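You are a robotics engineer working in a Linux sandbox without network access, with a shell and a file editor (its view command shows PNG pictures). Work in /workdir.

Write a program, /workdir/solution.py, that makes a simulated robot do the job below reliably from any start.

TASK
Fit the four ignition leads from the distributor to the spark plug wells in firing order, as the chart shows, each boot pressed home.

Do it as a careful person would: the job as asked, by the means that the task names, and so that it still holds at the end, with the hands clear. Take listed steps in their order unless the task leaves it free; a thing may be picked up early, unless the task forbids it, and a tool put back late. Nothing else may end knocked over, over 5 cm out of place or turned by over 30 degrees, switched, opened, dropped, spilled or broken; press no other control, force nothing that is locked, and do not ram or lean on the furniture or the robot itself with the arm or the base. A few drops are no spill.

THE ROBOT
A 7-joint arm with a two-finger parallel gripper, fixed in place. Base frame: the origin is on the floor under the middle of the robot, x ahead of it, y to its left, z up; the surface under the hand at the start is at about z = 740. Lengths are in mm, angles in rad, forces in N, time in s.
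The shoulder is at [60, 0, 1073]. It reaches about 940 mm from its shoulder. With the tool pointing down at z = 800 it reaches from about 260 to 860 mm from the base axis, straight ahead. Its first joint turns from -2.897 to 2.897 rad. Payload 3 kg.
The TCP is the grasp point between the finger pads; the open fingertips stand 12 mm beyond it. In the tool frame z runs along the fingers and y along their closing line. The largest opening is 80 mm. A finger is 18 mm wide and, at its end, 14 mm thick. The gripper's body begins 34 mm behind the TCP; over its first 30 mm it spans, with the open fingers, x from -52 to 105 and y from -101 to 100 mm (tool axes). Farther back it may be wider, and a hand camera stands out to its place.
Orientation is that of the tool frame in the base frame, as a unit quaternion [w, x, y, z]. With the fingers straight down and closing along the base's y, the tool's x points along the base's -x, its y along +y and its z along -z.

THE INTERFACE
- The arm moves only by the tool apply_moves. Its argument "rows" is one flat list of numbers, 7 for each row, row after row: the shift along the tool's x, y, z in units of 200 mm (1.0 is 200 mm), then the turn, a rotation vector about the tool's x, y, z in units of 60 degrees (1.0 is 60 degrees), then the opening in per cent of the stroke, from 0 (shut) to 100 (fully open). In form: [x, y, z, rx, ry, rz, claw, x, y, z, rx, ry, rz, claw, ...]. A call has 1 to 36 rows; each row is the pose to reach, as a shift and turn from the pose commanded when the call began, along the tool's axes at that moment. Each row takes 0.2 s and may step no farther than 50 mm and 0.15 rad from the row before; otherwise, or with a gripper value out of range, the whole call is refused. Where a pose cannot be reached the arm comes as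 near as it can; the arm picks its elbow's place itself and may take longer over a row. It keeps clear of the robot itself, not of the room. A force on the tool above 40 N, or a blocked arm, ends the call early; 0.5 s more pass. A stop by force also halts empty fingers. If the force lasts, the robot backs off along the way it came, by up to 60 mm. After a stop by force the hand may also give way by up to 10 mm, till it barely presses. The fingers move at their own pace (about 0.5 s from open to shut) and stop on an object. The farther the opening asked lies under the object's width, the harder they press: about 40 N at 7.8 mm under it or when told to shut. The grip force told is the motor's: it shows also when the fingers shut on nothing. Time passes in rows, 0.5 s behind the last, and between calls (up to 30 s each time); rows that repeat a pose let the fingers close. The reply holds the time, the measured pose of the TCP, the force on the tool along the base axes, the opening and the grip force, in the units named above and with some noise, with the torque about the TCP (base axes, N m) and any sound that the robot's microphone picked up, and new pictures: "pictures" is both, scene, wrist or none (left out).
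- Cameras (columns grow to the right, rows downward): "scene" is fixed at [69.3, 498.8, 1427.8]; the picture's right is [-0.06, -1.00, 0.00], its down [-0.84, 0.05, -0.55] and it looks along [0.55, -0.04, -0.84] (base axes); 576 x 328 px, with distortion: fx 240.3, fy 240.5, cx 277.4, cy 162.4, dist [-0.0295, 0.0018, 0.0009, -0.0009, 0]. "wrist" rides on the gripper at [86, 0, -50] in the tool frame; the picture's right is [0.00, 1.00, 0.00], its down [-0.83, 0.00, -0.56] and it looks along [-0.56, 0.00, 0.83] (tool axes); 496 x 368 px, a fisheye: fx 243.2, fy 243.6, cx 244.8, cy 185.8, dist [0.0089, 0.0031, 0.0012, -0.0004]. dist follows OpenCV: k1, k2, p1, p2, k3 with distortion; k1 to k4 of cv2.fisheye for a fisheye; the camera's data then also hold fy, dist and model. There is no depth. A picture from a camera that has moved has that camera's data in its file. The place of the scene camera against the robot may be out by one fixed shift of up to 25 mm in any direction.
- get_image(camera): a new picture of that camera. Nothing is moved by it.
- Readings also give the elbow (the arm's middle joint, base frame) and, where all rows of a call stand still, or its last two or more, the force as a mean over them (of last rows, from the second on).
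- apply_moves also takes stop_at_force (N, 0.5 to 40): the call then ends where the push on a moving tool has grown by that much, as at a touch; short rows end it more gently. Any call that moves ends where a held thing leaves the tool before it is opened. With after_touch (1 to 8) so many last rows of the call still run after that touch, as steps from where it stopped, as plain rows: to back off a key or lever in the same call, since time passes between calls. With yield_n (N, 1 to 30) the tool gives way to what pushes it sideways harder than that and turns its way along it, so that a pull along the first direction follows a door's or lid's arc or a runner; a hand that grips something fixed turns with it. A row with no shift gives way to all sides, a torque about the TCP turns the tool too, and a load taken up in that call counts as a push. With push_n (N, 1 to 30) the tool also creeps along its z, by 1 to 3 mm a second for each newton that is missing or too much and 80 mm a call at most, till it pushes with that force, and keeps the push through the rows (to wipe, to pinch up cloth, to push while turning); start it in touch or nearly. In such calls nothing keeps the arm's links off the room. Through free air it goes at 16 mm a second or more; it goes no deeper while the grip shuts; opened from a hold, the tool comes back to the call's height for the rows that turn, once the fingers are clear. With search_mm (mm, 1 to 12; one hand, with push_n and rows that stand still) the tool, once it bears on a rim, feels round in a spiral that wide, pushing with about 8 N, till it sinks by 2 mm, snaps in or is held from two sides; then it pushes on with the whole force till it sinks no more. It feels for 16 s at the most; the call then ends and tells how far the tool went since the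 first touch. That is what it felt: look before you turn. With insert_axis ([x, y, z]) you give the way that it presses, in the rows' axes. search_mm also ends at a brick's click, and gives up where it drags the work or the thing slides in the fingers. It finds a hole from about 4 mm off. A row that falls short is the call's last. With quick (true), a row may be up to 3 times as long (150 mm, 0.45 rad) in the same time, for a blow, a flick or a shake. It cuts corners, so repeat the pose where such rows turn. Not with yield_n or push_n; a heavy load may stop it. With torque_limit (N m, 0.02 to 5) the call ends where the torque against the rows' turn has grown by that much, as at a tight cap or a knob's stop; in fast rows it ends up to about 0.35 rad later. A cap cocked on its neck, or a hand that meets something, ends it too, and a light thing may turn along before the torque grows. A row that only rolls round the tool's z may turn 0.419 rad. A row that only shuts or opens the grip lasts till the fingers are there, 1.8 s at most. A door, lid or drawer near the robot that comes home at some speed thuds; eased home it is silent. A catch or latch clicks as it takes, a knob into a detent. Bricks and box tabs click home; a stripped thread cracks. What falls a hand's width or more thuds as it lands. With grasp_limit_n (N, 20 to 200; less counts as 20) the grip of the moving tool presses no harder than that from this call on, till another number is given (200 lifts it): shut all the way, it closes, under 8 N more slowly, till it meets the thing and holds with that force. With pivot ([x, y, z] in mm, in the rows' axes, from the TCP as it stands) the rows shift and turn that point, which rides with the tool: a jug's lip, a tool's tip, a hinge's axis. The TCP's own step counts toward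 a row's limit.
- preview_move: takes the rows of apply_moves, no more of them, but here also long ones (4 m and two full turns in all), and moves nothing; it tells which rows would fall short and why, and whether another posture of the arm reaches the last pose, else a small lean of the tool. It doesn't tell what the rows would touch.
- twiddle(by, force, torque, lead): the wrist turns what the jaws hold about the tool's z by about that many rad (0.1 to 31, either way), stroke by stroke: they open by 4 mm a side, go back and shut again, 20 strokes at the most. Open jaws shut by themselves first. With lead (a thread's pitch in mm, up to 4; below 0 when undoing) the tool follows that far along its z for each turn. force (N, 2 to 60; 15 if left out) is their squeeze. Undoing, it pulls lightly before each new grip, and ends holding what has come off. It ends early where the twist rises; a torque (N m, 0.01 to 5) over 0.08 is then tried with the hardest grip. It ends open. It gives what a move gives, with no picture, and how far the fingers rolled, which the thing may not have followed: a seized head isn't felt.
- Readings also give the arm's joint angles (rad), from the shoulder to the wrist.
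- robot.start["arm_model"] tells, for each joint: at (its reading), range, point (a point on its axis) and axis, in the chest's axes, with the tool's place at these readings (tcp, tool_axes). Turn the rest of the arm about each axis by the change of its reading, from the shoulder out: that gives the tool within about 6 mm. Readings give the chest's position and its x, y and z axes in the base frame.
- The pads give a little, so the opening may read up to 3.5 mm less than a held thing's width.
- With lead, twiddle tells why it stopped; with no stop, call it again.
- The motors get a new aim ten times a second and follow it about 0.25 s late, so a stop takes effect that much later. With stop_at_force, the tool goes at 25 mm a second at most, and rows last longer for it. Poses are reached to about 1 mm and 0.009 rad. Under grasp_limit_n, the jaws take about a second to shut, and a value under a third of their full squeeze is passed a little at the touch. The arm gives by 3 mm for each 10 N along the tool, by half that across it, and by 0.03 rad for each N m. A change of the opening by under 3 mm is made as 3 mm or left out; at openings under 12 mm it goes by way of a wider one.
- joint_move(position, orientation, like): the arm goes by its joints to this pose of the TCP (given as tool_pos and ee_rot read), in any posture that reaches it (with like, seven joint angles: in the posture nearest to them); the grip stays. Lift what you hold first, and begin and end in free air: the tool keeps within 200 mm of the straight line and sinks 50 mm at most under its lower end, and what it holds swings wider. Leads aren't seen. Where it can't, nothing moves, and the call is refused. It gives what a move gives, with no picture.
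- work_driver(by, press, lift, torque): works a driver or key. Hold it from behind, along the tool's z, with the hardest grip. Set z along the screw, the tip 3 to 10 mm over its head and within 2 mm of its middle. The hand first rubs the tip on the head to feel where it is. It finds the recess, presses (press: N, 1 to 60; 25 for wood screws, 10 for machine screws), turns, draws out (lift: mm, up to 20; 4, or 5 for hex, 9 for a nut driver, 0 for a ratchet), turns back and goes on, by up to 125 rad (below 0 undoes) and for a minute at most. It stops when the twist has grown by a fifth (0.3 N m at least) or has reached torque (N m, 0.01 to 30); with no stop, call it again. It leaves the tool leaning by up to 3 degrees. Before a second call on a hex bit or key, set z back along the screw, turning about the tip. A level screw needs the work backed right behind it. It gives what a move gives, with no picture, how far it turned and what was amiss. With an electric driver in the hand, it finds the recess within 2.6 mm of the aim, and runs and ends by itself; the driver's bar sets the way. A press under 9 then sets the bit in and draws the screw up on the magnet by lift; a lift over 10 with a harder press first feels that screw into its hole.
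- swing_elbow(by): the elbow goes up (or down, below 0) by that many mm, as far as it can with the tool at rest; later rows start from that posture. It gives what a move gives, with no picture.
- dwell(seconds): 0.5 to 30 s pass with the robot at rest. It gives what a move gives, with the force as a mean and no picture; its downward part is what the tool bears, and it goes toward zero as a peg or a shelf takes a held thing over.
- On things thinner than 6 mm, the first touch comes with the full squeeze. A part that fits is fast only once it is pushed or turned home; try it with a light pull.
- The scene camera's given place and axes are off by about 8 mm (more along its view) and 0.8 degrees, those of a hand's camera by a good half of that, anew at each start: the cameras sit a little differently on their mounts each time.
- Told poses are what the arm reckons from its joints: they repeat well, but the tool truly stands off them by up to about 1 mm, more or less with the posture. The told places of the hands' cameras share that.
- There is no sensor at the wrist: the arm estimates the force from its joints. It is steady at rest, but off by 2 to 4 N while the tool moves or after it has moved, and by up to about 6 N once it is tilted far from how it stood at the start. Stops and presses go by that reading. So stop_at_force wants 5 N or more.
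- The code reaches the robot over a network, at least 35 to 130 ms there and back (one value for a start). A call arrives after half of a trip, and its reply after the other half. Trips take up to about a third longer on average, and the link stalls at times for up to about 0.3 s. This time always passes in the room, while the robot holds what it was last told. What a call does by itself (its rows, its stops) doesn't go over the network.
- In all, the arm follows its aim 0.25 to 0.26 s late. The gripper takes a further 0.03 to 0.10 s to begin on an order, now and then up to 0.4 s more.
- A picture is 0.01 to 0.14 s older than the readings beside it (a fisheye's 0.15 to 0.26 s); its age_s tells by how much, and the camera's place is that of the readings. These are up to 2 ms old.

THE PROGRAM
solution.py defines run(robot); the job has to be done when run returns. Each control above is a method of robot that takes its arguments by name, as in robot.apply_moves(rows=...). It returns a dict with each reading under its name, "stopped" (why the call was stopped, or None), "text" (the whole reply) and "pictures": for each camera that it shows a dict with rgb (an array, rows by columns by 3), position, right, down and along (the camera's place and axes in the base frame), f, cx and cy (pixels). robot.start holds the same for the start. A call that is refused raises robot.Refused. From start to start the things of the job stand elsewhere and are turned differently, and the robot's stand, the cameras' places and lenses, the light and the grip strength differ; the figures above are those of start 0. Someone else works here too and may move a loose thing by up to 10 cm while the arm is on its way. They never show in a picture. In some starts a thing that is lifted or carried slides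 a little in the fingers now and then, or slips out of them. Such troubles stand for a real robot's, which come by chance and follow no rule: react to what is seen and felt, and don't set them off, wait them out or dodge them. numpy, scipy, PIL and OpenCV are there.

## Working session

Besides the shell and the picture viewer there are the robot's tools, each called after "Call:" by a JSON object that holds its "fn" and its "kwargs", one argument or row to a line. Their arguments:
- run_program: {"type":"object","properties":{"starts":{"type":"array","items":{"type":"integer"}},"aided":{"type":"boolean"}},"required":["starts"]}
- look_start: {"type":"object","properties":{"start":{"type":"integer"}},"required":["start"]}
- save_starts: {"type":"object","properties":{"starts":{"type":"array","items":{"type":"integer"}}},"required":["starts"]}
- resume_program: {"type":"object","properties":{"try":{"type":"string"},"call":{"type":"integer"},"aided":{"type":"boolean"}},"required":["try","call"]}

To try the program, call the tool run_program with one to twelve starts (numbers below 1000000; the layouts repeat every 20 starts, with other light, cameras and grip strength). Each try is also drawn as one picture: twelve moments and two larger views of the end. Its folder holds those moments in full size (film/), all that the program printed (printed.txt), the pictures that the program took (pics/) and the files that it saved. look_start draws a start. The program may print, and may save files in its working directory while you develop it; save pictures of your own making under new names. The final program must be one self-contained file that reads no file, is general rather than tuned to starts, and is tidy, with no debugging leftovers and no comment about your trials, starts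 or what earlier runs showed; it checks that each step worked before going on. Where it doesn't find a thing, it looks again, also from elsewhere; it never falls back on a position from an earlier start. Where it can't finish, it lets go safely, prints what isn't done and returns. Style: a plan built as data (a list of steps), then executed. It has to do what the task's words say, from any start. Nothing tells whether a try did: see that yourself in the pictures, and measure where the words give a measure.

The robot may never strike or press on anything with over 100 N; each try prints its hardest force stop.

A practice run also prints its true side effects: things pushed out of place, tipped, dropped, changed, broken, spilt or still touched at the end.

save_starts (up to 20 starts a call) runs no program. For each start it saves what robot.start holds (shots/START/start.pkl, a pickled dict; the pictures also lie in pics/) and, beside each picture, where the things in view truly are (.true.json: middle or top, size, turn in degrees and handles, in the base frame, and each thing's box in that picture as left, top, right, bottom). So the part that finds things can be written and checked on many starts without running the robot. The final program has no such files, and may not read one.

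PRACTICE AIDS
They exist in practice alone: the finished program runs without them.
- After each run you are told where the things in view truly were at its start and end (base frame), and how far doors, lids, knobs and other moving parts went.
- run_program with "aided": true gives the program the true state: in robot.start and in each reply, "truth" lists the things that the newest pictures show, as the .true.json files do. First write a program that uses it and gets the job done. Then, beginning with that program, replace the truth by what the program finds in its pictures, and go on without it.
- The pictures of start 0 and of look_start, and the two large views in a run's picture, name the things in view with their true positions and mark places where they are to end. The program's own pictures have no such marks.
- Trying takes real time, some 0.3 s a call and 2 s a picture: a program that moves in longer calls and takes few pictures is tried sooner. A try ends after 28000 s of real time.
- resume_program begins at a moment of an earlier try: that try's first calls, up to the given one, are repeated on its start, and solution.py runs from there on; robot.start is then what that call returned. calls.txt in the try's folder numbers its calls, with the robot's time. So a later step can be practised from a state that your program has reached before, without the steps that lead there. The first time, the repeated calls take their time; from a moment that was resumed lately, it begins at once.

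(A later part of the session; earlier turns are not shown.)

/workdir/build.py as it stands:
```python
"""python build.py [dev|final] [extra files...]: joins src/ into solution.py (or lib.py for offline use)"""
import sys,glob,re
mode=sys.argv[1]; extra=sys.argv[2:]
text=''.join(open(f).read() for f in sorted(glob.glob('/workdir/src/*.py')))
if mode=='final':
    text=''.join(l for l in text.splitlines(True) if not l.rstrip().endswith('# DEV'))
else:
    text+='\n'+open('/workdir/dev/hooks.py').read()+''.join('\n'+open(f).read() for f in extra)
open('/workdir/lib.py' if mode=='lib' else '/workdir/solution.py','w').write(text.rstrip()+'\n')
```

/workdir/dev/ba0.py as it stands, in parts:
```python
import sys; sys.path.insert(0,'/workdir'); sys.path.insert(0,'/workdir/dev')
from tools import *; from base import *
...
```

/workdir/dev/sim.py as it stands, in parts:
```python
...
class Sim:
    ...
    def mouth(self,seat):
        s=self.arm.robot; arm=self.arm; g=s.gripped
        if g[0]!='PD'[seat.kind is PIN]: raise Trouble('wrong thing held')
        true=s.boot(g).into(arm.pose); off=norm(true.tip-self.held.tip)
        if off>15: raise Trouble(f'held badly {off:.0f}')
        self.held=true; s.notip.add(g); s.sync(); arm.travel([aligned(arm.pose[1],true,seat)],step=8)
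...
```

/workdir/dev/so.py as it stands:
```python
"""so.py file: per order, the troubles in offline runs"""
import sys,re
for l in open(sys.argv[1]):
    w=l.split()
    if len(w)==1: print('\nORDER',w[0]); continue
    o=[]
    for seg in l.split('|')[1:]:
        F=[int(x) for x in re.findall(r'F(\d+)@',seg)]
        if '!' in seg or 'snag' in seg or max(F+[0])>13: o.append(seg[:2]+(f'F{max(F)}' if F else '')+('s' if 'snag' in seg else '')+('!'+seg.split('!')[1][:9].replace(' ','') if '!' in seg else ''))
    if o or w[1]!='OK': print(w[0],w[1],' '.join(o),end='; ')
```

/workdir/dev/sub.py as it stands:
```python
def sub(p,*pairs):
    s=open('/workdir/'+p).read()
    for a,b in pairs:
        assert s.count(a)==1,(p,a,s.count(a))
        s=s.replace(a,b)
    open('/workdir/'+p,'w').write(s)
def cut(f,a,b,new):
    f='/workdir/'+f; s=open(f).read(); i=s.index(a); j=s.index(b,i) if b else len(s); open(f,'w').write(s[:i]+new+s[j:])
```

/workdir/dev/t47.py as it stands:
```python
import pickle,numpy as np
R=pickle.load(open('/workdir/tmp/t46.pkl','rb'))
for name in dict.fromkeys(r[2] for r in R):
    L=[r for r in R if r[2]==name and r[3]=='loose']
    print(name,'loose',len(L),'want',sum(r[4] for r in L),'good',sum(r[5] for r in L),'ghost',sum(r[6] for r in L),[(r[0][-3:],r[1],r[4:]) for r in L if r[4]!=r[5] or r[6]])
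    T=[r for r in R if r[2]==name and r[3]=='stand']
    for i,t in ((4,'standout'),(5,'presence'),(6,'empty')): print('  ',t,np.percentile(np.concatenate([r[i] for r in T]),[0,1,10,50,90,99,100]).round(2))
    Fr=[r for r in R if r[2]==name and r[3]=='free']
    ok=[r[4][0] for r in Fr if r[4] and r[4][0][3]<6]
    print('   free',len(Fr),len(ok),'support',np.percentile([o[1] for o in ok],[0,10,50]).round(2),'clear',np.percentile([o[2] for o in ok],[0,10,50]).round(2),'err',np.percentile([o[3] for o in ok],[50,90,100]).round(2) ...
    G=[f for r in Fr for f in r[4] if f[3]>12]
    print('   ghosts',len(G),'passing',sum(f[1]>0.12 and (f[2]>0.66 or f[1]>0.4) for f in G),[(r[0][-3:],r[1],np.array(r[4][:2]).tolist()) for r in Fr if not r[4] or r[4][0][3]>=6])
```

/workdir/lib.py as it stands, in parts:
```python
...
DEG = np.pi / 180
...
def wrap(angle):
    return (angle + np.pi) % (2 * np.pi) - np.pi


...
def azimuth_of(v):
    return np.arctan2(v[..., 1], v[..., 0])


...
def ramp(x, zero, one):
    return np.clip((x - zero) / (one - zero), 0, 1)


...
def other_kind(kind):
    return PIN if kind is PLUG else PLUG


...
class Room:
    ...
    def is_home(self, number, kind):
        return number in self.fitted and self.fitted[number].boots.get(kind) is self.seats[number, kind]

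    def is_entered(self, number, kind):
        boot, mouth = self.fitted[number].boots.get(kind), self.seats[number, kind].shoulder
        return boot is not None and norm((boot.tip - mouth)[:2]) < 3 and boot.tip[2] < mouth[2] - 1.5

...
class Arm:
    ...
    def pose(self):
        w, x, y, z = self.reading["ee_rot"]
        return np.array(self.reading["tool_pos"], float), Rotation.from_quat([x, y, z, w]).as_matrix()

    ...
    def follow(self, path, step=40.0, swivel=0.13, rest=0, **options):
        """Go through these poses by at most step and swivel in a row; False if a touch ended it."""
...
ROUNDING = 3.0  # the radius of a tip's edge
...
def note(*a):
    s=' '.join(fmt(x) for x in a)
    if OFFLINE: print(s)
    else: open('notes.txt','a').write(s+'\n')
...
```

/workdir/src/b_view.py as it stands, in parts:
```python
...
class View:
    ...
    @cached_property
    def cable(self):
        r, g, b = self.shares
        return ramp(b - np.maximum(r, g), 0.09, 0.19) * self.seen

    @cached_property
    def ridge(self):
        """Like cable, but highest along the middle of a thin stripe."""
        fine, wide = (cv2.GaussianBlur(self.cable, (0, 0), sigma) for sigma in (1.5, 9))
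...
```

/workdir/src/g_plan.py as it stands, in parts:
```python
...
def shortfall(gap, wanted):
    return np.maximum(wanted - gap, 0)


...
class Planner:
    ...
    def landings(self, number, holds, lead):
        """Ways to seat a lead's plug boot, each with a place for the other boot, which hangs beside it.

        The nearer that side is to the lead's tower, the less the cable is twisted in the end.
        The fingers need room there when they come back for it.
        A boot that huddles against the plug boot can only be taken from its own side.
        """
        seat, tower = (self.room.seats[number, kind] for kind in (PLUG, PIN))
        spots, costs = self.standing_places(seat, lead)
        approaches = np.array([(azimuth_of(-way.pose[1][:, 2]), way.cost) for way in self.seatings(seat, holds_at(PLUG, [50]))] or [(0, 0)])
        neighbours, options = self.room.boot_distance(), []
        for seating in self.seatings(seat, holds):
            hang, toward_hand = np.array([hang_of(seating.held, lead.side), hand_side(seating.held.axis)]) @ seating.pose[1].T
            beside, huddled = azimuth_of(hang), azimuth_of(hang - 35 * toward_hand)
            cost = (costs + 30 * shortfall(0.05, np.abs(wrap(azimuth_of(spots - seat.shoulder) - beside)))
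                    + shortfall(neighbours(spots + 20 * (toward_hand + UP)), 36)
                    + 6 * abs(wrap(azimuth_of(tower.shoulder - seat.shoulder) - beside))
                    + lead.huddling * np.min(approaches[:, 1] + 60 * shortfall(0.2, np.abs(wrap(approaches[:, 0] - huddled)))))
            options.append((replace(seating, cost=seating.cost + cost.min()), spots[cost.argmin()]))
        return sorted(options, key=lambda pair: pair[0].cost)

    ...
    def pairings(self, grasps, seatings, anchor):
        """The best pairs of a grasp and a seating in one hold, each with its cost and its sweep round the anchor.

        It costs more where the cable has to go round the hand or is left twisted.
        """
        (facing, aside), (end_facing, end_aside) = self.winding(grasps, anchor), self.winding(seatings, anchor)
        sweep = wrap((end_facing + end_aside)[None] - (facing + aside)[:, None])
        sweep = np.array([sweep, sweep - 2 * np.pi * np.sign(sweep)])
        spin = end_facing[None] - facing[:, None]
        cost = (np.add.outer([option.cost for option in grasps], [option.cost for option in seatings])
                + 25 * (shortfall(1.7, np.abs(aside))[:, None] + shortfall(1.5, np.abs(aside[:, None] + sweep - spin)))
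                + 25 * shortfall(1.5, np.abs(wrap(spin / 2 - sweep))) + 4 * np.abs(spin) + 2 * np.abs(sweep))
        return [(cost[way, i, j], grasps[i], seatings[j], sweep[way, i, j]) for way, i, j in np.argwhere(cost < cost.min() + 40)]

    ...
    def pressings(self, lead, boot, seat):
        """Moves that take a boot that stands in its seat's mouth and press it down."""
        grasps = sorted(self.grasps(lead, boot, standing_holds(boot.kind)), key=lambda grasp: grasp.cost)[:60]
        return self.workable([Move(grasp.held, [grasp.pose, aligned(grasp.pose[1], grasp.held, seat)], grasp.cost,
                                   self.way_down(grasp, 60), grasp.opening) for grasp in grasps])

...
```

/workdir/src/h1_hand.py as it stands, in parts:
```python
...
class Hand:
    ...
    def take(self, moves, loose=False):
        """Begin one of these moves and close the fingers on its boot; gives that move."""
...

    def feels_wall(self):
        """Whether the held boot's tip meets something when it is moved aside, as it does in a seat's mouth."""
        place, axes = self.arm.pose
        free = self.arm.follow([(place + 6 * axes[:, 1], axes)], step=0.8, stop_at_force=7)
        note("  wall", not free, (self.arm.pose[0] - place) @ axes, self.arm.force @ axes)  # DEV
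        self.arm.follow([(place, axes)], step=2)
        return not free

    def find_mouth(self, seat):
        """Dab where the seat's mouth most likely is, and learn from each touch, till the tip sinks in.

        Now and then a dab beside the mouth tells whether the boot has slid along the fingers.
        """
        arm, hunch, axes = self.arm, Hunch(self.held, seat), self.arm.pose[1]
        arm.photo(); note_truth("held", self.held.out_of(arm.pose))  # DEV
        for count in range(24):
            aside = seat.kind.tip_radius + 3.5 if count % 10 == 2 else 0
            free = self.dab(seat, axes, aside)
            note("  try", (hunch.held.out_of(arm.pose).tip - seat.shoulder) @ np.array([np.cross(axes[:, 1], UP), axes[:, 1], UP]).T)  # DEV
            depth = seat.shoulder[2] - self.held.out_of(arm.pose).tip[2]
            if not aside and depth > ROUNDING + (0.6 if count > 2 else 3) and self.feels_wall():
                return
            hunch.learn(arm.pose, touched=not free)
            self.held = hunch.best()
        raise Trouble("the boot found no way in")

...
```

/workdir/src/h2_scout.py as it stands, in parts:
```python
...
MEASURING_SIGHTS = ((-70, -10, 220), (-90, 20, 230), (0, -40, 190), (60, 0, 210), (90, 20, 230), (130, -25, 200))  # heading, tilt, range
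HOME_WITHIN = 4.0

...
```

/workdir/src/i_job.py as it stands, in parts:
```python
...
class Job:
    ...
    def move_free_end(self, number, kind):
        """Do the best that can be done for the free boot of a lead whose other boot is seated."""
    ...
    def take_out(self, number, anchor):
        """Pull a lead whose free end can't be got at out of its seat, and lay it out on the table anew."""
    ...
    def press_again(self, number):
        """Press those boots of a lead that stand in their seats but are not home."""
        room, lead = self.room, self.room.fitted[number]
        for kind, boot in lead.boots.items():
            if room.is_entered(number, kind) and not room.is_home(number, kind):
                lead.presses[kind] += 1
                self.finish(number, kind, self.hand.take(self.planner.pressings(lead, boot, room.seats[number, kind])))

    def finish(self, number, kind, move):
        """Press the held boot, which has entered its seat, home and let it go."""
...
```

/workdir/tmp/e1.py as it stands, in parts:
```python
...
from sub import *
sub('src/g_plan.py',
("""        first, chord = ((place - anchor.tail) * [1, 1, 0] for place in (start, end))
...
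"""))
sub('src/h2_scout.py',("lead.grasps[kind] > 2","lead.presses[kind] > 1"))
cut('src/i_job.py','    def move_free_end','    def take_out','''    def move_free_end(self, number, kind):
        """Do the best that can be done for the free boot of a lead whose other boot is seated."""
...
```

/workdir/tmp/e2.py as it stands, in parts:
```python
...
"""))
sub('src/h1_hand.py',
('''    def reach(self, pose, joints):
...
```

```bash
cd /workdir; python - <<'E'
import sys; sys.path.insert(0,'/workdir/dev')
from sub import *
sub('src/h1_hand.py',('''    def feels_wall(self):
        """Whether the held boot's tip meets something when it is moved aside, as it does in a seat's mouth."""
        place, axes = self.arm.pose
        free = self.arm.follow([(place + 6 * axes[:, 1], axes)], step=0.8, stop_at_force=7)
        note("  wall", not free, (self.arm.pose[0] - place) @ axes, self.arm.force @ axes)  # DEV
        self.arm.follow([(place, axes)], step=2)
        return not free
''','''    def feels_walls(self):
        """Whether the held boot's tip meets something close by on both sides, as it does in a seat's mouth."""
        arm, (place, axes) = self.arm, self.arm.pose
        for side in (1, -1):
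            free = arm.follow([(place + 6 * side * axes[:, 1], axes)], step=0.8, stop_at_force=7)
            gap = side * (arm.pose[0] - place) @ axes[:, 1]
            note("  wall", not free, (arm.pose[0] - place) @ axes, arm.force @ axes)  # DEV
            arm.follow([(place, axes)], step=2)
            if free or gap > 2.8:
                return False
        return True
'''),('''depth > ROUNDING + (0.6 if count > 2 else 3) and self.feels_wall():''','''depth > ROUNDING + (0.6 if count > 2 else 1.5) and self.feels_walls():'''))
E
grep -h "  wall True" runs/0[23]*/notes.txt | python -c "
import sys,re
import numpy as np
A=np.array([[float(x) for x in re.findall(r'-?\d+\.?\d*',l)] for l in sys.stdin]); print(np.sort(A[:,1])[-8:], np.percentile(A[:,1],[0,10,50,90]))"
grep -c "wall False" runs/0[23]*/notes.txt | grep -v ":0"
for f in runs/0{20,24,28,29,30}*/notes.txt; do n=$(grep -c "NB costs" $f); if [ $n -gt 5 ]; then echo -n "$f: "; grep -E "NB costs|STEP .* 0 " $f | sed -E 's/STEP seat the (\w+) lead.s (\w).*/|\1 \2/; s/STEP.*//; s/  NB costs ([0-9inf]+)\S* ([0-9inf]+)\S*/\1,\2/' | tr '\n' ' '; echo; fi; done
```

```text
[1.06 1.06 1.09 1.1  1.45 2.27 3.01 4.22] [-0.16   0.12   0.36   0.785]
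runs/024_start64/notes.txt:1
runs/024_start68/notes.txt:1
runs/024_start78/notes.txt:1
runs/026_start82/notes.txt:1
runs/026_start97/notes.txt:1
runs/028_start101/notes.txt:1
runs/028_start118/notes.txt:2
runs/028_start119/notes.txt:1
runs/029_start135/notes.txt:1
runs/030_start152/notes.txt:1
runs/028_start107/notes.txt:    |first p |first d 13,inf 6,inf |second p |second d 23,inf 31,inf 63,inf inf,2 104,18 31,inf |third p |third d 24,inf |fourth p |fourth d 29,inf   
runs/029_start121/notes.txt:    |first p |first d 4,inf |second p |second d 55,inf |third p |third d 48,inf |fourth p |fourth d 69,inf 115,5 120,3 80,inf inf,inf 130,inf 187,inf   
runs/029_start124/notes.txt:    |first p |first d 5,inf |second p |second d 60,inf |third p |third d 32,inf |fourth p |fourth d 44,inf 87,inf 129,4 149,14 139,4 118,inf   
runs/029_start127/notes.txt:    |first p |first d 24,inf inf,7 19,inf |second p |second d 16,inf |third p |third d 38,inf 85,inf 114,13 56,inf 41,inf |fourth p |fourth d 98,28 16,inf   
runs/030_start146/notes.txt:    |first p |first d 5,inf |second p |second d 18,inf |third p |third d inf,21 inf,21 121,29 358,inf 11,inf |fourth p |fourth d inf,12 30,inf   
runs/030_start151/notes.txt:    |first p |first d 4,inf |second p |second d 76,inf |third p |third d 108,17 129,29 68,inf inf,26 51,inf |fourth p |fourth d 35,inf   
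runs/030_start152/notes.txt:    |first p |first d 5,inf |second p |second d 80,inf |third p |third d 42,inf 99,3 128,24 113,4 119,inf |fourth p |fourth d 33,inf   
runs/030_start153/notes.txt:    |first p |first d 2,inf 16,inf |second p |second d 14,inf inf,29 inf,6 168,3 138,inf |third p |third d 40,inf 72,inf 111,25 107,4 199,11 297,inf 41,inf 82,inf 137,17 158,6 100,15 27,inf |fourth p |fourth d 97,16 inf,25 106,33 30,inf   
```

```bash
cd /workdir; python - <<'E'
import sys; sys.path.insert(0,'/workdir/dev')
from sub import *
sub('src/h1_hand.py',('if free or gap > 2.8:','if free or gap > 3.2:'))
sub('src/g_plan.py',('''            beside, huddled = azimuth_of(hang), azimuth_of(hang - 35 * toward_hand)
''','''            beside, huddled = azimuth_of(hang), azimuth_of(hang - 35 * toward_hand)
            twist = abs(wrap(azimuth_of(tower.shoulder - seat.shoulder) - beside))
'''),('''                    + 6 * abs(wrap(azimuth_of(tower.shoulder - seat.shoulder) - beside))
''','''                    + 6 * twist + 35 * shortfall(100 * DEG, twist)
'''),('25 * shortfall(1.5, np.abs(wrap(spin / 2 - sweep)))','12 * shortfall(1.5, np.abs(spin / 2 - sweep))'))
sub('src/i_job.py',('''        """Press those boots of a lead that stand in their seats but are not home."""
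        room, lead = self.room, self.room.fitted[number]
        for kind, boot in lead.boots.items():
            if room.is_entered(number, kind) and not room.is_home(number, kind):
                lead.presses[kind] += 1
                self.finish(number, kind, self.hand.take(self.planner.pressings(lead, boot, room.seats[number, kind])))
''','''        """Press those boots of a lead that stand in their seats but are not home. One that won't go is put in afresh."""
        room, lead = self.room, self.room.fitted[number]
        for kind, boot in lead.boots.items():
            if room.is_entered(number, kind) and not room.is_home(number, kind):
                lead.presses[kind] += 1
                if lead.presses[kind] % 5:
                    self.finish(number, kind, self.hand.take(self.planner.pressings(lead, boot, room.seats[number, kind])))
                elif room.is_entered(number, other_kind(kind)):
                    return self.move_free_end(number, kind)
                else:
                    return self.take_out(number, boot)
'''))
E
cd dev; python t47.py
```

```text
base loose 96 want 228 good 219 ghost 3 [('150', 58, (2, 1, 0)), ('150', 77, (1, 0, 0)), ('137', 16, (4, 3, 0)), ('134', 26, (4, 3, 1)), ('134', 45, (3, 2, 0)), ('134', 64, (2, 1, 1)), ('129', 26, (4, 2, 1)), ('123', 26, (4, 3, 0))]
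   standout [0.   0.   0.   0.25 1.5  2.5  2.75]
   presence [1.11 1.32 1.45 1.62 1.72 1.79 1.8 ]
   empty [0.   0.03 0.1  0.31 0.63 1.01 1.87]
   free 71 69 support [0.45 0.63 0.68] clear [0.65 0.76 0.88] err [0.9 1.9 2.2]
   ghosts 26 passing 5 [('140', 116, [[0.38, 0.04, 0.66, 19.4]]), ('120', 39, [])]
th.2 loose 96 want 228 good 222 ghost 3 [('137', 16, (4, 3, 0)), ('134', 26, (4, 3, 1)), ('134', 45, (3, 2, 1)), ('134', 64, (2, 1, 1)), ('129', 26, (4, 3, 0)), ('123', 26, (4, 3, 0))]
   standout [0.   0.   0.   0.   0.5  1.67 2.  ]
   presence [1.29 1.41 1.55 1.7  1.78 1.82 1.83]
   empty [0.   0.04 0.11 0.33 0.65 1.01 1.88]
   free 71 69 support [0.59 0.64 0.71] clear [0.66 0.77 0.88] err [1.  1.8 2.4]
   ghosts 28 passing 4 [('140', 116, [[0.44, 0.13, 0.63, 21.4]]), ('120', 39, [])]
```

```bash
cat /tmp/bash_jobs.1000/a08cadc49c87/stdout
```

```text
base loose 139 want 327 good 311 ghost 3 [('150', 58, (2, 1, 0)), ('150', 77, (1, 0, 0)), ('137', 16, (4, 3, 0)), ('134', 26, (4, 3, 1)), ('134', 45, (3, 2, 0)), ('134', 64, (2, 1, 1)), ('129', 26, (4, 2, 1)), ('123', 26, (4, 3, 0)), ('119', 63, (2, 1, 0)), ('119', 98, (2, 1, 0)), ('118', 16, (4, 3, 0)), ('117', 64, (2, 1, 0)), ('117', 83, (1, 0, 0)), ('109', 26, (4, 3, 0)), ('109', 37, (4, 3, 0))]
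   standout [0.   0.   0.   0.25 1.5  2.75 4.  ]
   presence [1.08 1.29 1.45 1.62 1.73 1.79 1.8 ]
   empty [0.   0.02 0.1  0.31 0.61 0.83 1.87]
   free 102 100 support [0.4  0.63 0.68] clear [0.65 0.77 0.87] err [0.9  1.71 2.2 ]
   ghosts 43 passing 7 [('140', 116, [[0.38, 0.04, 0.66, 19.4]]), ('120', 39, [])]
th.2 loose 139 want 327 good 317 ghost 3 [('137', 16, (4, 3, 0)), ('134', 26, (4, 3, 1)), ('134', 45, (3, 2, 1)), ('134', 64, (2, 1, 1)), ('129', 26, (4, 3, 0)), ('123', 26, (4, 3, 0)), ('119', 98, (2, 1, 0)), ('112', 16, (4, 3, 0)), ('109', 26, (4, 3, 0)), ('109', 37, (4, 3, 0))]
   standout [0.   0.   0.   0.   0.5  1.75 2.  ]
   presence [1.26 1.37 1.55 1.7  1.78 1.83 1.84]
   empty [0.   0.02 0.11 0.33 0.63 0.88 1.88]
   free 102 100 support [0.42 0.64 0.71] clear [0.66 0.77 0.87] err [0.95 1.8  2.4 ]
   ghosts 52 passing 8 [('140', 116, [[0.44, 0.13, 0.63, 21.4]]), ('120', 39, [])]
```

```bash
cd /workdir; python - <<'E'
import sys; sys.path.insert(0,'/workdir/dev')
from sub import *
sub('src/b_view.py',('''    def cable(self):
        r, g, b = self.shares
        return ramp(b - np.maximum(r, g), 0.09, 0.19) * self.seen
''','''    def cable(self):
        """Strong blue; a thin stripe, which blur pales, needs less of it."""
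        r, g, b = self.shares
        blueness = b - np.maximum(r, g)
        stripes = cv2.morphologyEx(blueness, cv2.MORPH_TOPHAT, np.ones((9, 9)))
        return ramp(blueness + 0.2 * stripes, 0.09, 0.19) * self.seen
'''))
sub('src/h2_scout.py',('HOME_WITHIN = 4.0','HOME_WITHIN = 3.0'))
E
python build.py lib; cd dev; OMP_NUM_THREADS=1 timeout 3000 python sim.py q_ 0:20 > ../tmp/q.txt 2>&1; cut -c1-330 ../tmp/q.txt
```

```text
Still running in the background as job /tmp/bash_jobs.1000/0911f3975295 (pid 3910).
```

```bash
cd /workdir; cut -c1-330 tmp/q.txt; python dev/so.py tmp/q.txt
```

```text
1 FAIL |1P c4a45 c3a45 |1D costs5.29inf c5a50 |2P c39a90 c5a90 c4a45 c14a45 |2D costs75.02inf c75a30 !arm fell short F46@263 F12@264 F13@265 snag-1.951.3-0.54 |2D costsinf69.68 c70a40 F23@299 !arm was stopped: touch F27@301 F7@302 F7@303 F7@310 |2D costsinf131.00 c131a-75 F29@335 !arm was stopped: touch F42@335 F46@336 F42@336 F
2 OK |1P c4a45 c3a45 |1D costs4.36inf c4a50 |2P c4a45 c14a45 |2D costs13.66inf c14a50 |3P c39a90 c9a90 c12a40 c6a40 |3D costs53.58inf c54a40 F6@372 |4P c12a-70 c18a-70 |4D costs36.02inf c36a40 (123s)
0 OK |1P c40a110 c9a110 c4a40 c5a40 |1D costs3.67inf c4a50 |2P c4a40 c14a40 |2D costs13.23inf c13a50 |3P c4a45 c6a45 |3D costs5.30inf c5a50 |4P c39a90 c2a90 c39a90 c2a90 c10a40 c42a40 F44@548 !arm was stopped: force pas c14a40 |4P c44a90 c5a90 c40a70 c6a70 c10a40 c87a40 F41@759 !arm was stopped: force pas c14a40 |4P c44a90 c5a90
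3 OK |1P c39a90 c13a90 c4a45 c3a45 |1D costs3.84inf c4a50 |2P c30a-70 c33a-70 |2D costs50.37inf c50a40 |3P F19@252 c39a90 c11a90 c39a90 c10a90 c7a45 c25a45 F55@415 !arm was stopped: force pas c12a45 |3P c40a70 c2a70 c40a-70 c5a-70 c4a40 c22a40 F46@625 !arm was stopped: force pas c13a40 |3P c40a110 c3a110 c40a70 c5a70 c4a40 c22a4
4 OK |1P c12a-70 c48a-70 |1D costs5.86inf c6a50 |2P c30a-70 c33a-70 |2D costs73.25inf c73a50 F26@187 !arm was stopped: touch F24@200 |2D costs93.153.35 c9a60 !boot is not home yet |2D costs92.0818.69 c25a60 !boot is not home yet |2D costs92.744.08 c4a50 !boot is not home yet |2D costs94.81inf c99a50 F26@353 !arm was stopped: tou
5 OK |1P c4a40 c5a40 |1D costs2.74inf c3a50 |2P c4a40 c14a40 |2D costs23.60inf c24a40 |3P c21a-70 c15a-70 |3D costs5.28inf c5a50 |4P c39a90 c5a90 c12a-70 c17a-70 |4D costs27.80inf c28a40 (125s)
6 OK |1P c3a40 c3a40 |1D costs4.51inf c5a50 |2P c4a45 c14a45 |2D costs16.45inf c16a50 |3P c39a90 c8a90 c5a45 c6a45 |3D costs4.85inf c5a50 |4P c49a90 c6a90 c11a45 c25a45 |4D costs20.09inf c20a50 (139s)
7 OK |1P c39a90 c9a90 c39a90 c5a90 c24a-80 c31a-80 |1D costs17.12inf c17a50 |2P c4a45 c15a45 |2D costs26.97inf c27a40 |3P c20a-70 c14a-70 |3D costs8.09inf c8a50 |4P c39a90 c8a90 c12a-70 c22a-70 |4D costs16.48inf c16a60 (141s)
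9 OK |1P c39a90 c20a90 c4a40 c3a40 |1D costs4.02inf c4a50 |2P c5a40 c16a40 |2D costs15.09inf c15a50 |3P c39a90 c5a90 c4a45 c6a45 |3D costs7.46inf c7a50 |4P c39a90 c1a90 c39a90 c1a90 c4a40 c24a40 |4D costs14.96inf c15a50 (153s)
8 FAIL |1P c40a110 c1a110 c4a40 c3a40 |1D costs6.31inf c6a50 |2P c5a40 c15a40 |2D costs13.61inf c14a50 |3P c17a-70 c11a-70 |3D costs10.67inf c11a50 |4P c39a90 c2a90 c39a90 c2a90 c39a90 c2a90 !no lead comes to lie well |4P c42a-125 c10a-125 c39a-90 c3a-90 c39a-90 c4a-90 !no lead comes to lie well |4P c40a110 c6a110 c40a110 c4a110
10 OK |1P c4a40 c3a40 |1D costs4.44inf c4a50 |2P c30a-70 c33a-70 |2D costs24.02inf c24a50 |3P c26a-70 c20a-70 |3D costs11.50inf c12a50 |4P c12a-70 c17a-70 |4D costs11.23inf c11a50 (101s)
12 OK |1P c15a-70 c6a-70 |1D costs5.16inf c5a50 |2P c30a-70 c33a-70 |2D costs75.62inf c76a40 F7@199 F6@200 F7@207 |3P c18a-70 c24a-70 |3D costs44.97inf c45a40 F11@308 snag5.978.1-5.49 F15@309 |4P c39a90 c4a90 c4a40 c16a40 |4D costs55.23inf c55a40 (121s)
11 OK |1P c4a40 c3a40 |1D costs4.82inf c5a50 |2P c48a-90 c25a-90 c4a40 c14a40 |2D costs75.71inf c76a-75 F7@265 F17@265 F13@267 F12@267 snag7.95-1.858.87 F18@268 F22@268 snag19.7-8.13.5 F23@268 F14@269 snag13.6-2.93.1 F14@270 F6@276 |3P c49a90 c4a90 c5a40 c14a40 |3D costs88.66inf c89a-40 F12@426 snag6.459.14-3.45 F17@427 |4P c91a
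13 OK |1P c6a40 c7a40 |1D costs2.55inf c3a50 |2P c5a40 c18a40 |2D costs13.89inf c14a50 |3P c4a45 c6a45 |3D costs5.58inf c6a50 |4P c12a-70 c17a-70 |4D costs14.19inf c14a50 (94s)
15 OK |1P c4a40 c3a40 |1D costs3.16inf c3a50 |2P c31a-70 c33a-70 |2D costs14.17inf c14a50 |3P c37a45 c6a45 |3D costs13.22inf c13a50 F8@280 |4P c11a40 c24a40 |4D costs21.76inf c22a40 (104s)
14 OK |1P c39a90 c15a90 c5a45 c3a45 |1D costs3.21inf c3a50 |2P c30a-70 c33a-70 |2D costs33.67inf c34a40 |3P c25a-70 c23a-70 |3D costs14.84inf c15a40 |4P c39a90 c7a90 c39a90 c7a90 c12a-70 c16a-70 F50@522 !arm was stopped: force pas c18a-70 |4P c40a-110 c2a-110 c12a-70 c111a-70 |4D costs208.836.00 c6a50 !boot is not home yet |4D c
16 OK |1P c4a40 c6a40 |1D costs5.37inf c5a50 |2P c6a45 c16a45 |2D costs19.25inf c19a50 |3P c19a-70 c13a-70 |3D costs4.86inf c5a50 |4P c55a90 c2a90 F16@370 F32@370 c86a90 c3a90 !lead slipped out of finger |4P c85a-90 c5a-90 F18@498 F13@499 c30a-70 c18a-70 |4D costs22.20inf c22a40 (132s)
17 OK |1P c3a40 c5a40 |1D costs3.36inf c3a60 |2P c4a40 c14a40 |2D costs13.47inf c13a50 |3P c54a90 c8a90 c4a40 c6a40 |3D costs4.46inf c4a50 |4P c39a90 c5a90 c8a40 c21a40 |4D costs26.94inf c27a40 (132s)
18 OK |1P c4a45 c3a45 |1D costs1.94inf c2a50 |2P c30a-70 c33a-70 |2D costs61.36inf c61a40 |3P c28a-70 c23a-70 |3D costs11.84inf c12a50 |4P c39a90 c8a90 c5a45 c28a45 |4D costs16.16inf c16a50 (126s)
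19 OK |1P c26a-70 c23a-70 |1D costs5.26inf c5a40 |2P c29a-70 c31a-70 |2D costs29.69inf c30a40 |3P c4a45 c6a45 |3D costs3.88inf c4a50 F10@290 snag-1.748.48-5.87 F15@291 |4P c87a90 !fingers did not close on c |4P c94a-90 c7a-90 c84a70 c9a70 F24@444 F38@444 c11a45 c37a45 |4D costs31.79inf c32a-75 (146s)
1 FAIL 2DF46s!armfell 2DF27!armwass 2DF46!armwass 2D!bootisn 2D!armfell 2D!bootisn; 0 OK 4PF44!armwass 4PF41!armwass 4PF41!armwass 4PF43!armwass 4PF42!armwass 4PF32 4D!bootisn; 3 OK 3PF55!armwass 3PF46!armwass 3PF49!armwass 3PF50!armwass; 4 OK 2DF26!armwass 2D!bootisn 2D!bootisn 2D!bootisn 2DF26!armwass; 8 FAIL 4P!noleadc 4P!noleadc 4P!noleadc 4P!noleadc 4P!noleadc 4P!noleadc; 12 OK 3DF15s; 11 OK 2DF23s 3DF17s; 14 OK 4PF50!armwass 4D!bootisn; 16 OK 4PF32!leadslip 4PF18; 19 OK 3DF15s 4P!fingersd 4PF38; 
```

```bash
cd /workdir; ls -t tmp/*.txt | head -5; ls -t sims dev/sims 2>/dev/null | sed 's/_.*//' | uniq | head; f=$(ls -t tmp/*.txt | sed -n 2p); python dev/so.py $f; echo; cat dev/sg.py | head -20; cat dev/l6.py
```

```text
tmp/q.txt
tmp/u2.txt
tmp/u1.txt
tmp/held.txt
tmp/simc.txt
sims:
q
u2
u1
t313.pkl
t313.txt
t310.pkl
t310.txt
t3011.pkl
t3011.txt
11 OK 2DF20s; 14 OK 4PF48!armwass; 16 OK 4PF32!leadslip 4PF18; WARNING: Nan, ; 
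"""sg.py name: the essentials of an offline run"""
import sys,re
for a in sys.argv[1:]:
    print('==',a); D=False
    for l in open(f'/workdir/sims/{a}.txt'):
        w=l.replace('[',' ').replace(']',' ').split()
        if not w: continue
        if w[0]=='STEP' and w[1]=='seat': print(w[3],w[5],w[-1])
        elif w[0] in('free','TROUBLE','NB','landing') or w[0]=='move' and not re.search(r'-> \[-?\d+, -?\d+, 305',l) or w[0]=='mv' and int(w[6])>5: print(re.sub(r" q \[.*|'|\n|(?<=\d )\[[ -.0-9]*\.[ -.0-9]*\] (?=\[)",'',l)[:170])
import sys,glob,re,pickle,numpy as np
from common import *
for d in sorted(x for a in sys.argv[2:] for x in glob.glob(f'/workdir/runs/{a}_start*')):
    o=[]; on=False; m=None
    for l in open(d+'/notes.txt'):
        s=l.strip()
        if s.startswith('STEP'): on=sys.argv[1] in s; D='distr' in s
        if not on: continue
        if s.startswith('move'): m=re.match(r'move cost (\d+)\S+ alpha (\S+) \[.*?\] (\[.*?\]) h(\S+).*-> (\[.*?\]) h(\S+)',s)
        if s.startswith('landing'): o.append(f'P c{m[1]} a{m[2]} h{m[6]}')
        if D and s.startswith('truth held'): o.append(f'D c{m[1]} a{m[2]} {m[3]} h{m[4]}>h{m[6]}')
    S=states(d); E=Frame(*S[0]['engine']); C=E.local(S[0]['chart'][0]); k=['first','second','third','fourth'].index(sys.argv[1])
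    W=[x for x in S if x['tag']=='watch' and len(x['leads'])>k and abs(E.local(x['leads'][k][0].get('distributor boot',[np.zeros(3)])[0])[2]-26.4)<2]
    top=E.local(W[0]['leads'][k][1][22]).round() if W else None
    print(d[-12:].replace('start',''),'base',E.local(np.array([60,0,0]))[:2].round(),'chart',C[:2].round(),' | '.join(o),'mid',top)Traceback (most recent call last):
  File "/workdir/dev/so.py", line 10, in <module>
    if o or w[1]!='OK': print(w[0],w[1],' '.join(o),end='; ')
            ~^^^
IndexError: list index out of range
```

```bash
cd /workdir/dev; python l6.py second 029 030 2>&1 | cut -c1-220
```

```text
029_120 base [  50. -463.] chart [-86. 232.] P c21 a40 h15 | P c45 a-70 h157 | D c16 a50 [89, -23, 35] h110>h-143 mid [-56.  -3. 154.]
029_121 base [ 156. -562.] chart [-79. 272.] P c17 a-70 h165 | D c55 a40 [93, -12, 34] h10>h-82 mid [ 49. 136.  10.]
029_123 base [  97. -563.] chart [ 36. 226.] P c100 a40 h-0 | D c33 a40 [65, 13, 33] h133>h-135 mid [-18. -10. 177.]
029_124 base [  49. -613.] chart [-97. 201.] P c20 a-70 h157 | D c60 a40 [81, -24, 34] h-15>h-60 mid [ 46. 139.  21.]
029_127 base [  48. -463.] chart [-71. 204.] P c20 a40 h14 | P c50 a-70 h149 | D c16 a50 [75, -29, 34] h-2>h-98 mid [ 85.  59. 135.]
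029_129 base [  69. -463.] chart [-36. 227.] P c14 a40 h15 | D c12 a50 [88, 16, 34] h132>h-135 mid [-21.   7. 183.]
029_131 base [ 154. -613.] chart [ -2. 244.] P c12 a45 h8 | D c52 a40 [91, 0, 35] h-4>h-82 mid [-76.  75.  22.]
029_132 base [ 106. -612.] chart [ 47. 282.] P c12 a45 h8 | D c52 a40 [90, -5, 36] h-4>h-82 mid [-72.  94.  28.]
029_134 base [  51. -563.] chart [114. 227.] P c21 a-70 h157 | D c35 a40 [84, -24, 35] h15>h-135 mid [  5.  27. 193.]
029_135 base [  55. -513.] chart [-34. 246.] P c20 a-70 h158 | D c15 a50 [85, -21, 35] h103>h-150 mid [-16.  20. 184.]
029_137 base [   2. -513.] chart [ 51. 246.] P c12 a45 h7 | D c17 a50 [92, 11, 34] h131>h-150 mid [ -5.  26. 190.]
029_139 base [ 150. -513.] chart [ 10. 247.] P c15 a-70 h172 | D c25 a40 [92, -8, 33] h139>h-150 | D c38 a40 [103, -14, 32] h68>h-165 mid [ -3.  21. 190.]
030_140 base [  53. -464.] chart [-86. 232.] P c20 a41 h15 | D c16 a50 [90, 15, 35] h132>h-142 mid [-14.  18. 188.]
030_141 base [ 150. -563.] chart [-77. 268.] P c16 a-70 h165 | D c79 a50 [87, -20, 34] h109>h-83 mid [ 74.  90. 158.]
030_142 base [   6. -495.] chart [-89. 219.] P c12 a45 h7 | D c13 a50 [89, 6, 34] h109>h-135 mid [-12.  13. 187.]
030_144 base [  53. -613.] chart [-96. 200.] P c21 a-70 h158 | D c81 a40 [85, -10, 34] h150>h-105 mid [ 65.  83. 170.]
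030_145 base [ 150. -513.] chart [ 45. 247.] P c12 a45 h15 | D c25 a50 [86, 6, 34] h105>h-128 mid [ -1.  25. 194.]
030_146 base [  62. -495.] chart [ 94. 233.] P c12 a45 h8 | D c18 a50 [93, 10, 34] h141>h-135 mid [-23.  13. 182.]
030_147 base [  49. -463.] chart [-69. 202.] P c21 a40 h22 | D c14 a50 [92, 14, 33] h131>h-128 mid [  3.  21. 193.]
030_148 base [  54. -462.] chart [-104.  227.] P c21 a40 h23 | D c14 a50 [88, 18, 34] h130>h-142 mid [-16.  14. 187.]
030_150 base [  49. -512.] chart [-69. 208.] P c22 a-70 h157 | D c23 a50 [85, -23, 34] h96>h-135 mid [ -7.  25. 189.]
030_151 base [ 155. -612.] chart [ -7. 244.] P c35 a45 h38 | D c76 a-75 [83, 8, 30] h-110>h105 mid [  1.  12. 191.]
030_152 base [ 103. -612.] chart [ 46. 280.] P c18 a-70 h165 | D c80 a50 [84, -18, 34] h102>h-83 mid [ 78.  89. 156.]
030_153 base [ 162. -444.] chart [ 89. 255.] P c16 a40 h15 | D c14 a50 [87, 31, 35] h143>h-150 | D c139 a40 [122, 9, 21] h-22>h-157 mid [101. 117. 112.]
```

```bash
cd /workdir/dev; python sg.py q_1 | head -32; python sg.py q_4 | head -24; python sg.py q_12 q_11 q_3 q_18 | grep -A8 -E "^==|second plug" | grep -E "==|second|move" | cut -c1-140; python sg.py u2_1 u2_4 | grep -A8 -E "^==|second plug" | grep -E "==|second|move"
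```

```text
== q_1
first plug 0.00
  move cost 3.28 alpha 45 [-54, -147, 490] h15 t[0, 0] -> [-121, -7, 19] h15 t[0, -45]
  landing [-72.  16.   0.]
first distributor 56.00
  free [-63.  16.  -1.] [ 0.24  0.02 -0.97]
  NB costs 5.29 inf
  move cost 5.29 alpha 50 [-70, 16, 33] h111 t[-4, -37] -> [22, 99, 45] h112 t[0, -50]
second plug 93.90
  move cost 5.00 alpha 90 [286, -120, 490] h-17 t[0, 0] -> [306, -57, -52] h-17 t[0, 0]
  move cost 14.46 alpha 45 [71, -106, 490] h22 t[0, 0] -> [44, -7, 19] h22 t[0, -45]
  landing [88. 20.  0.]
second distributor 209.50
  free [94. 20.  0.] [ 0.21 -0.04 -0.98]
  NB costs 75.02 inf
  move cost 75.02 alpha 30 [94, 24, 35] h111 t[-7, -19] -> [-24, 104, 45] h-150 t[0, -30]
  TROUBLE the arm fell short
   mv 262.90 [-4. 79. 31.] peak 46 (body, c2_17) (fL, D2) w -16.70 the force passed its limit at 46 N
   mv 264.10 [-4. 79. 31.] peak 12 (body, c2_17) (bump, c2_15) (bump, c2_16) (fL, D2) w -15.30 
   mv 265.30 [-4. 79. 82.] peak 13 (body, c2_17) (bump, c2_15) (bump, c2_16) (fL, D2) w 23.20 touch
  NB snag [-1.95  1.3  -0.54]
second distributor 269.80
  free [ 15.  62. -58.] [ 0.06 -0.08 -0.99]
  NB costs inf 69.68
  move cost 70.17 alpha 40 [-1, 83, 41] h-68 t[28, -26] -> [-13, -10, 100] h-8 t[0, -40]
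   mv 298.80 [-1. 83. 94.] peak 23 (body, c2_12) (body, c2_13) (cam, c2_4) (fL, c1_14) (fR, c2_13) (fR, c2_14) (fR, c2_15) w 8.50 touch
  TROUBLE the arm was stopped: touch
   mv 300.90 [-1. 83. 61.] peak 27 (body, c2_12) (cam, c2_4) (fL, c1_14) (fR, c2_13) (fR, c2_14) w 6.70 
   mv 301.60 [-1. 83. 41.] peak 7 (body, c2_10) (body, c2_13) (body, c2_14) (brk, c2_9) (fR, c2_13) (fR, c2_14) w 6.70 
   mv 302.90 [-1. 83. 41.] peak 7 (body, c2_10) (body, c2_13) (body, c2_14) (wrist, c2_8) w 15.90 
   mv 309.80 [-26.  72. 305.] peak 7 (body, c2_13) (body, c2_14) (body, c2_15) (fR, c2_13) (fR, c2_14) (fR, c2_15) (wrist, c2_8) (wrist, c2_9) w 15.00 
second distributor 309.80
== q_4
first plug 0.00
  move cost 48.23 alpha -70 [-107, -125, 490] h113 t[0, 0] -> [-130, -3, 19] h113 t[0, 70]
  landing [-76. -20.   0.]
first distributor 55.60
  free [-97. -26.  -0.] [ 0.18  0.04 -0.98]
  NB costs 5.86 inf
  move cost 5.86 alpha 50 [-101, -29, 33] h64 t[8, -42] -> [22, 98, 45] h90 t[0, -50]
second plug 97.20
  move cost 33.17 alpha -70 [76, -100, 490] h-154 t[5, 73] -> [45, -6, 19] h-150 t[0, 70]
  landing [88. 20.  0.]
second distributor 150.20
  free [102.  16.   1.] [ 0.31 -0.19 -0.93]
  NB costs 73.25 inf
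  move cost 73.25 alpha 50 [98, 24, 34] h92 t[-14, -33] -> [-13, 101, 45] h113 t[0, -50]
   mv 186.90 [-13. 101.  69.] peak 26 (fL, c0_15) (fL, c0_16) (fL, c0_17) w 12.00 touch
  TROUBLE the arm was stopped: touch
   mv 199.60 [98. 24. 54.] peak 24 (fL, c0_15) (fL, c0_16) (fL, c0_17) w 13.60 
second distributor 209.50
  free [102.  16.   1.] [ 0.29 -0.16 -0.94]
  NB costs 93.15 3.35
  move cost 8.66 alpha 60 [86, 25, 75] h45 t[0, -42] -> [99, -7, 75] h45 t[0, -60]
  TROUBLE the boot is not home yet
second distributor 246.70
== q_12
  move cost 6.17 alpha -70 [-91, -138, 490] h172 t[0, 0] -> [-124, -7, 19] h172 t[0, 70]
  move cost 5.16 alpha 50 [-70, -7, 34] h51 t[-3, -41] -> [22, 98, 45] h90 t[0, -50]
second plug 95.80
  move cost 33.08 alpha -70 [79, -100, 490] h-152 t[3, 72] -> [45, -6, 19] h-150 t[0, 70]
second distributor 150.60
  move cost 75.62 alpha 40 [90, 16, 34] h28 t[13, -30] -> [-27, 97, 45] h-83 t[0, -40]
== q_11
  move cost 3.22 alpha 40 [-64, -148, 490] h8 t[0, 0] -> [-122, -7, 19] h8 t[0, -40]
  move cost 4.82 alpha 50 [-70, 10, 34] h91 t[1, -36] -> [22, 98, 45] h90 t[0, -50]
second plug 98.90
  move cost 24.74 alpha -90 [332, -131, 490] h160 t[0, 0] -> [332, -132, -52] h160 t[0, 0]
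  move cost 14.31 alpha 40 [74, -105, 490] h15 t[0, 0] -> [43, -7, 19] h15 t[0, -40]
second distributor 219.90
  move cost 75.71 alpha -75 [97, 14, 34] h-75 t[15, 59] -> [-22, 97, 45] h105 t[0, 75]
== q_3
  move cost 13.08 alpha 90 [-198, -205, 490] h88 t[0, 0] -> [-244, -149, -52] h88 t[0, 0]
  move cost 3.30 alpha 45 [-70, -131, 490] h15 t[0, 0] -> [-121, -7, 19] h15 t[0, -45]
  move cost 3.84 alpha 50 [-70, 11, 33] h62 t[4, -34] -> [22, 98, 45] h90 t[0, -50]
second plug 152.20
  move cost 32.63 alpha -70 [78, -100, 490] h-152 t[1, 71] -> [45, -6, 19] h-150 t[0, 70]
second distributor 207.30
  move cost 50.37 alpha 40 [87, 23, 33] h125 t[-9, -30] -> [-21, 99, 45] h-135 t[0, -40]
== q_18
  move cost 3.27 alpha 45 [-68, -131, 490] h15 t[0, 0] -> [-121, -7, 19] h15 t[0, -45]
  move cost 1.94 alpha 50 [-67, 11, 33] h104 t[18, -33] -> [22, 99, 45] h105 t[0, -50]
second plug 98.80
  move cost 32.95 alpha -70 [78, -100, 490] h-151 t[1, 73] -> [45, -6, 19] h-150 t[0, 70]
second distributor 152.40
  move cost 61.36 alpha 40 [93, 12, 34] h35 t[11, -23] -> [-26, 102, 45] h-128 t[0, -40]
  move cost 22.59 alpha -70 [140, -101, 490] h-53 t[0, 0] -> [129, 4, 19] h-53 t[0, 70]
== u2_1
  move cost 3.22 alpha 40 [-52, -148, 490] h15 t[0, 0] -> [-121, -7, 19] h15 t[0, -40]
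  move cost 3.29 alpha 50 [-70, 15, 33] h90 t[-2, -35] -> [22, 98, 45] h90 t[0, -50]
second plug 94.10
  move cost 16.73 alpha -70 [52, -111, 490] h165 t[0, 0] -> [39, -7, 19] h165 t[0, 70]
second distributor 150.40
  move cost 70.22 alpha 30 [96, -7, 34] h141 t[-12, -16] -> [-24, 104, 45] h-142 t[0, -30]
  move cost 19.72 alpha -70 [151, -99, 490] h-45 t[0, 0] -> [128, 5, 19] h-45 t[0, 70]
== u2_4
  move cost 43.20 alpha -70 [-102, -122, 490] h105 t[0, 0] -> [-130, -2, 19] h105 t[0, 70]
  move cost 4.61 alpha 50 [-94, -27, 30] h80 t[19, -23] -> [22, 98, 45] h90 t[0, -50]
second plug 97.70
  move cost 21.65 alpha -70 [30, -100, 490] h157 t[0, 0] -> [38, -7, 19] h157 t[0, 70]
second distributor 153.20
  move cost 79.90 alpha 40 [93, -15, 34] h138 t[-14, -40] -> [-22, 99, 45] h-105 t[0, -40]
```

```bash
cd /workdir; for r in 030_start146 030_start151 030_start152 029_start127; do echo == $r; awk '/STEP seat the third lead.s plug/{on=1} /STEP seat the third lead.s distributor boot 2/{on=0} on' runs/$r/notes.txt | grep -E "STEP|  move|landing|  free|TROUBLE|NB|truth (held|free)" | sed -E 's/ q \[.*//; s/STEP seat the //' | tail -13 | cut -c1-150; done
```

```text
== 030_start146
  free [np.float64(-0.2), np.float64(0.7), np.float64(0.64)] [ 92.  55. -42.] True
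  truth free est-true [-0.37 -0.8  -1.67] tilt 4.82 2 yaw 29.00
  NB costs inf 21.45
  move cost 21.45 alpha 50 [ 8.1  0.  19.9] [95, 66, 37] h148 t[-6, -51] -> [85, 9, 76] h150 t[0, -50]
  NB snag [-2.  -1.5 -4.4]
  TROUBLE the boot is not home yet
third lead's distributor boot 1 851.60
  free [np.float64(0.73)] [112.  58. -62.] False
  free [np.float64(0.74), np.float64(-0.19)] [112.  58. -61.] True
  truth free est-true [-0.16 -0.56 -0.35] tilt 14.22 13 yaw 29.00
  NB costs inf 21.75
  move cost 26.26 alpha 60 [14.5  0.  13. ] [99, 72, 12] h102 t[-18, -48] -> [82, 3, 76] h143 t[0, -60]
  TROUBLE the boot is not home yet
== 030_start151
  truth held est-true [-1.17 -0.3  -0.05] tilt 0.35 1 yaw 92.00
third lead's distributor boot 0 1412.30
  free [np.float64(0.66)] [91. 11.  1.] True
  truth free est-true [ 0.14  0.05 -1.73] tilt 7.06 8 yaw 95.00
  NB costs 108.47 17.54
  move cost 17.54 alpha -75 [-15.8   0.   14.6] [85, 9, 77] h168 t[-5, 71] -> [77, -10, 76] h165 t[0, 75]
  TROUBLE the boot is not home yet
third lead's distributor boot 1 1501.00
  free [np.float64(0.62)] [74. -2.  2.] True
  truth free est-true [-0.27 -0.26 -1.02] tilt 21.91 22 yaw 95.00
  NB costs 129.71 29.35
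  move cost 36.59 alpha -75 [-15.8   0.   14.6] [73, 21, 99] h176 t[5, 58] -> [77, -10, 100] h165 t[0, 75]
  TROUBLE the arm was stopped: stopped in row 1: the held thing left the tool; the commanded pose is now the measured one
== 030_start152
  truth held est-true [-0.51  0.83  0.2 ] tilt 0.16 1 yaw 82.00
third lead's distributor boot 0 628.30
  free [np.float64(0.69)] [88. 18.  0.] True
  truth free est-true [-0.17  0.01 -0.46] tilt 10.34 10 yaw 79.00
  NB costs 42.58 inf
  move cost 42.58 alpha 40 [ 6.6  0.  19.2] [85, 18, 35] h-44 t[3, -30] -> [-27, 138, 45] h-90 t[0, -40]
  TROUBLE something is in the fingers' way
third lead's distributor boot 1 697.90
  free [np.float64(0.7), np.float64(0.4)] [88. 17.  0.] True
  truth free est-true [-1.02 -0.59 -0.22] tilt 11.35 11 yaw 80.00
  NB costs 99.45 3.58
  move cost 3.58 alpha 50 [12.   0.  15.3] [90, 25, 79] h-50 t[6, -51] -> [77, -2, 76] h-53 t[0, -50]
  TROUBLE the boot is not home yet
== 029_start127
  truth held est-true [-1.86  0.4   0.82] tilt 0.17 6 yaw 101.00
third lead's distributor boot 0 1165.40
  free [np.float64(0.7), np.float64(0.13), np.float64(0.07)] [42. 36.  1.] True
  truth free est-true [ 0.27  0.29 -0.01] tilt 21.81 22 yaw 98.00
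  NB costs 38.91 inf
  move cost 38.91 alpha 40 [ 6.6  0.  19.2] [58, 39, 32] h151 t[23, -47] -> [-15, 143, 45] h134 t[0, -40]
  TROUBLE the arm was stopped: stopped in row 11: the force on the tool changed by as much as was asked; the commanded pose now lies on the row's line
third lead's distributor boot 1 1250.00
  free [np.float64(0.68), np.float64(0.05)] [43. 36.  1.] True
  truth free est-true [-0.03 -0.4   0.39] tilt 15.49 16 yaw 98.00
  NB costs 85.36 inf
  move cost 85.36 alpha 30 [ 3.2  0.  20.1] [50, 28, 34] h-26 t[-16, -26] -> [-27, 139, 45] h-98 t[0, -30]
  TROUBLE the arm was stopped: stopped in row 9: the force on the tool changed by as much as was asked; the commanded pose now lies on the row's line,
```

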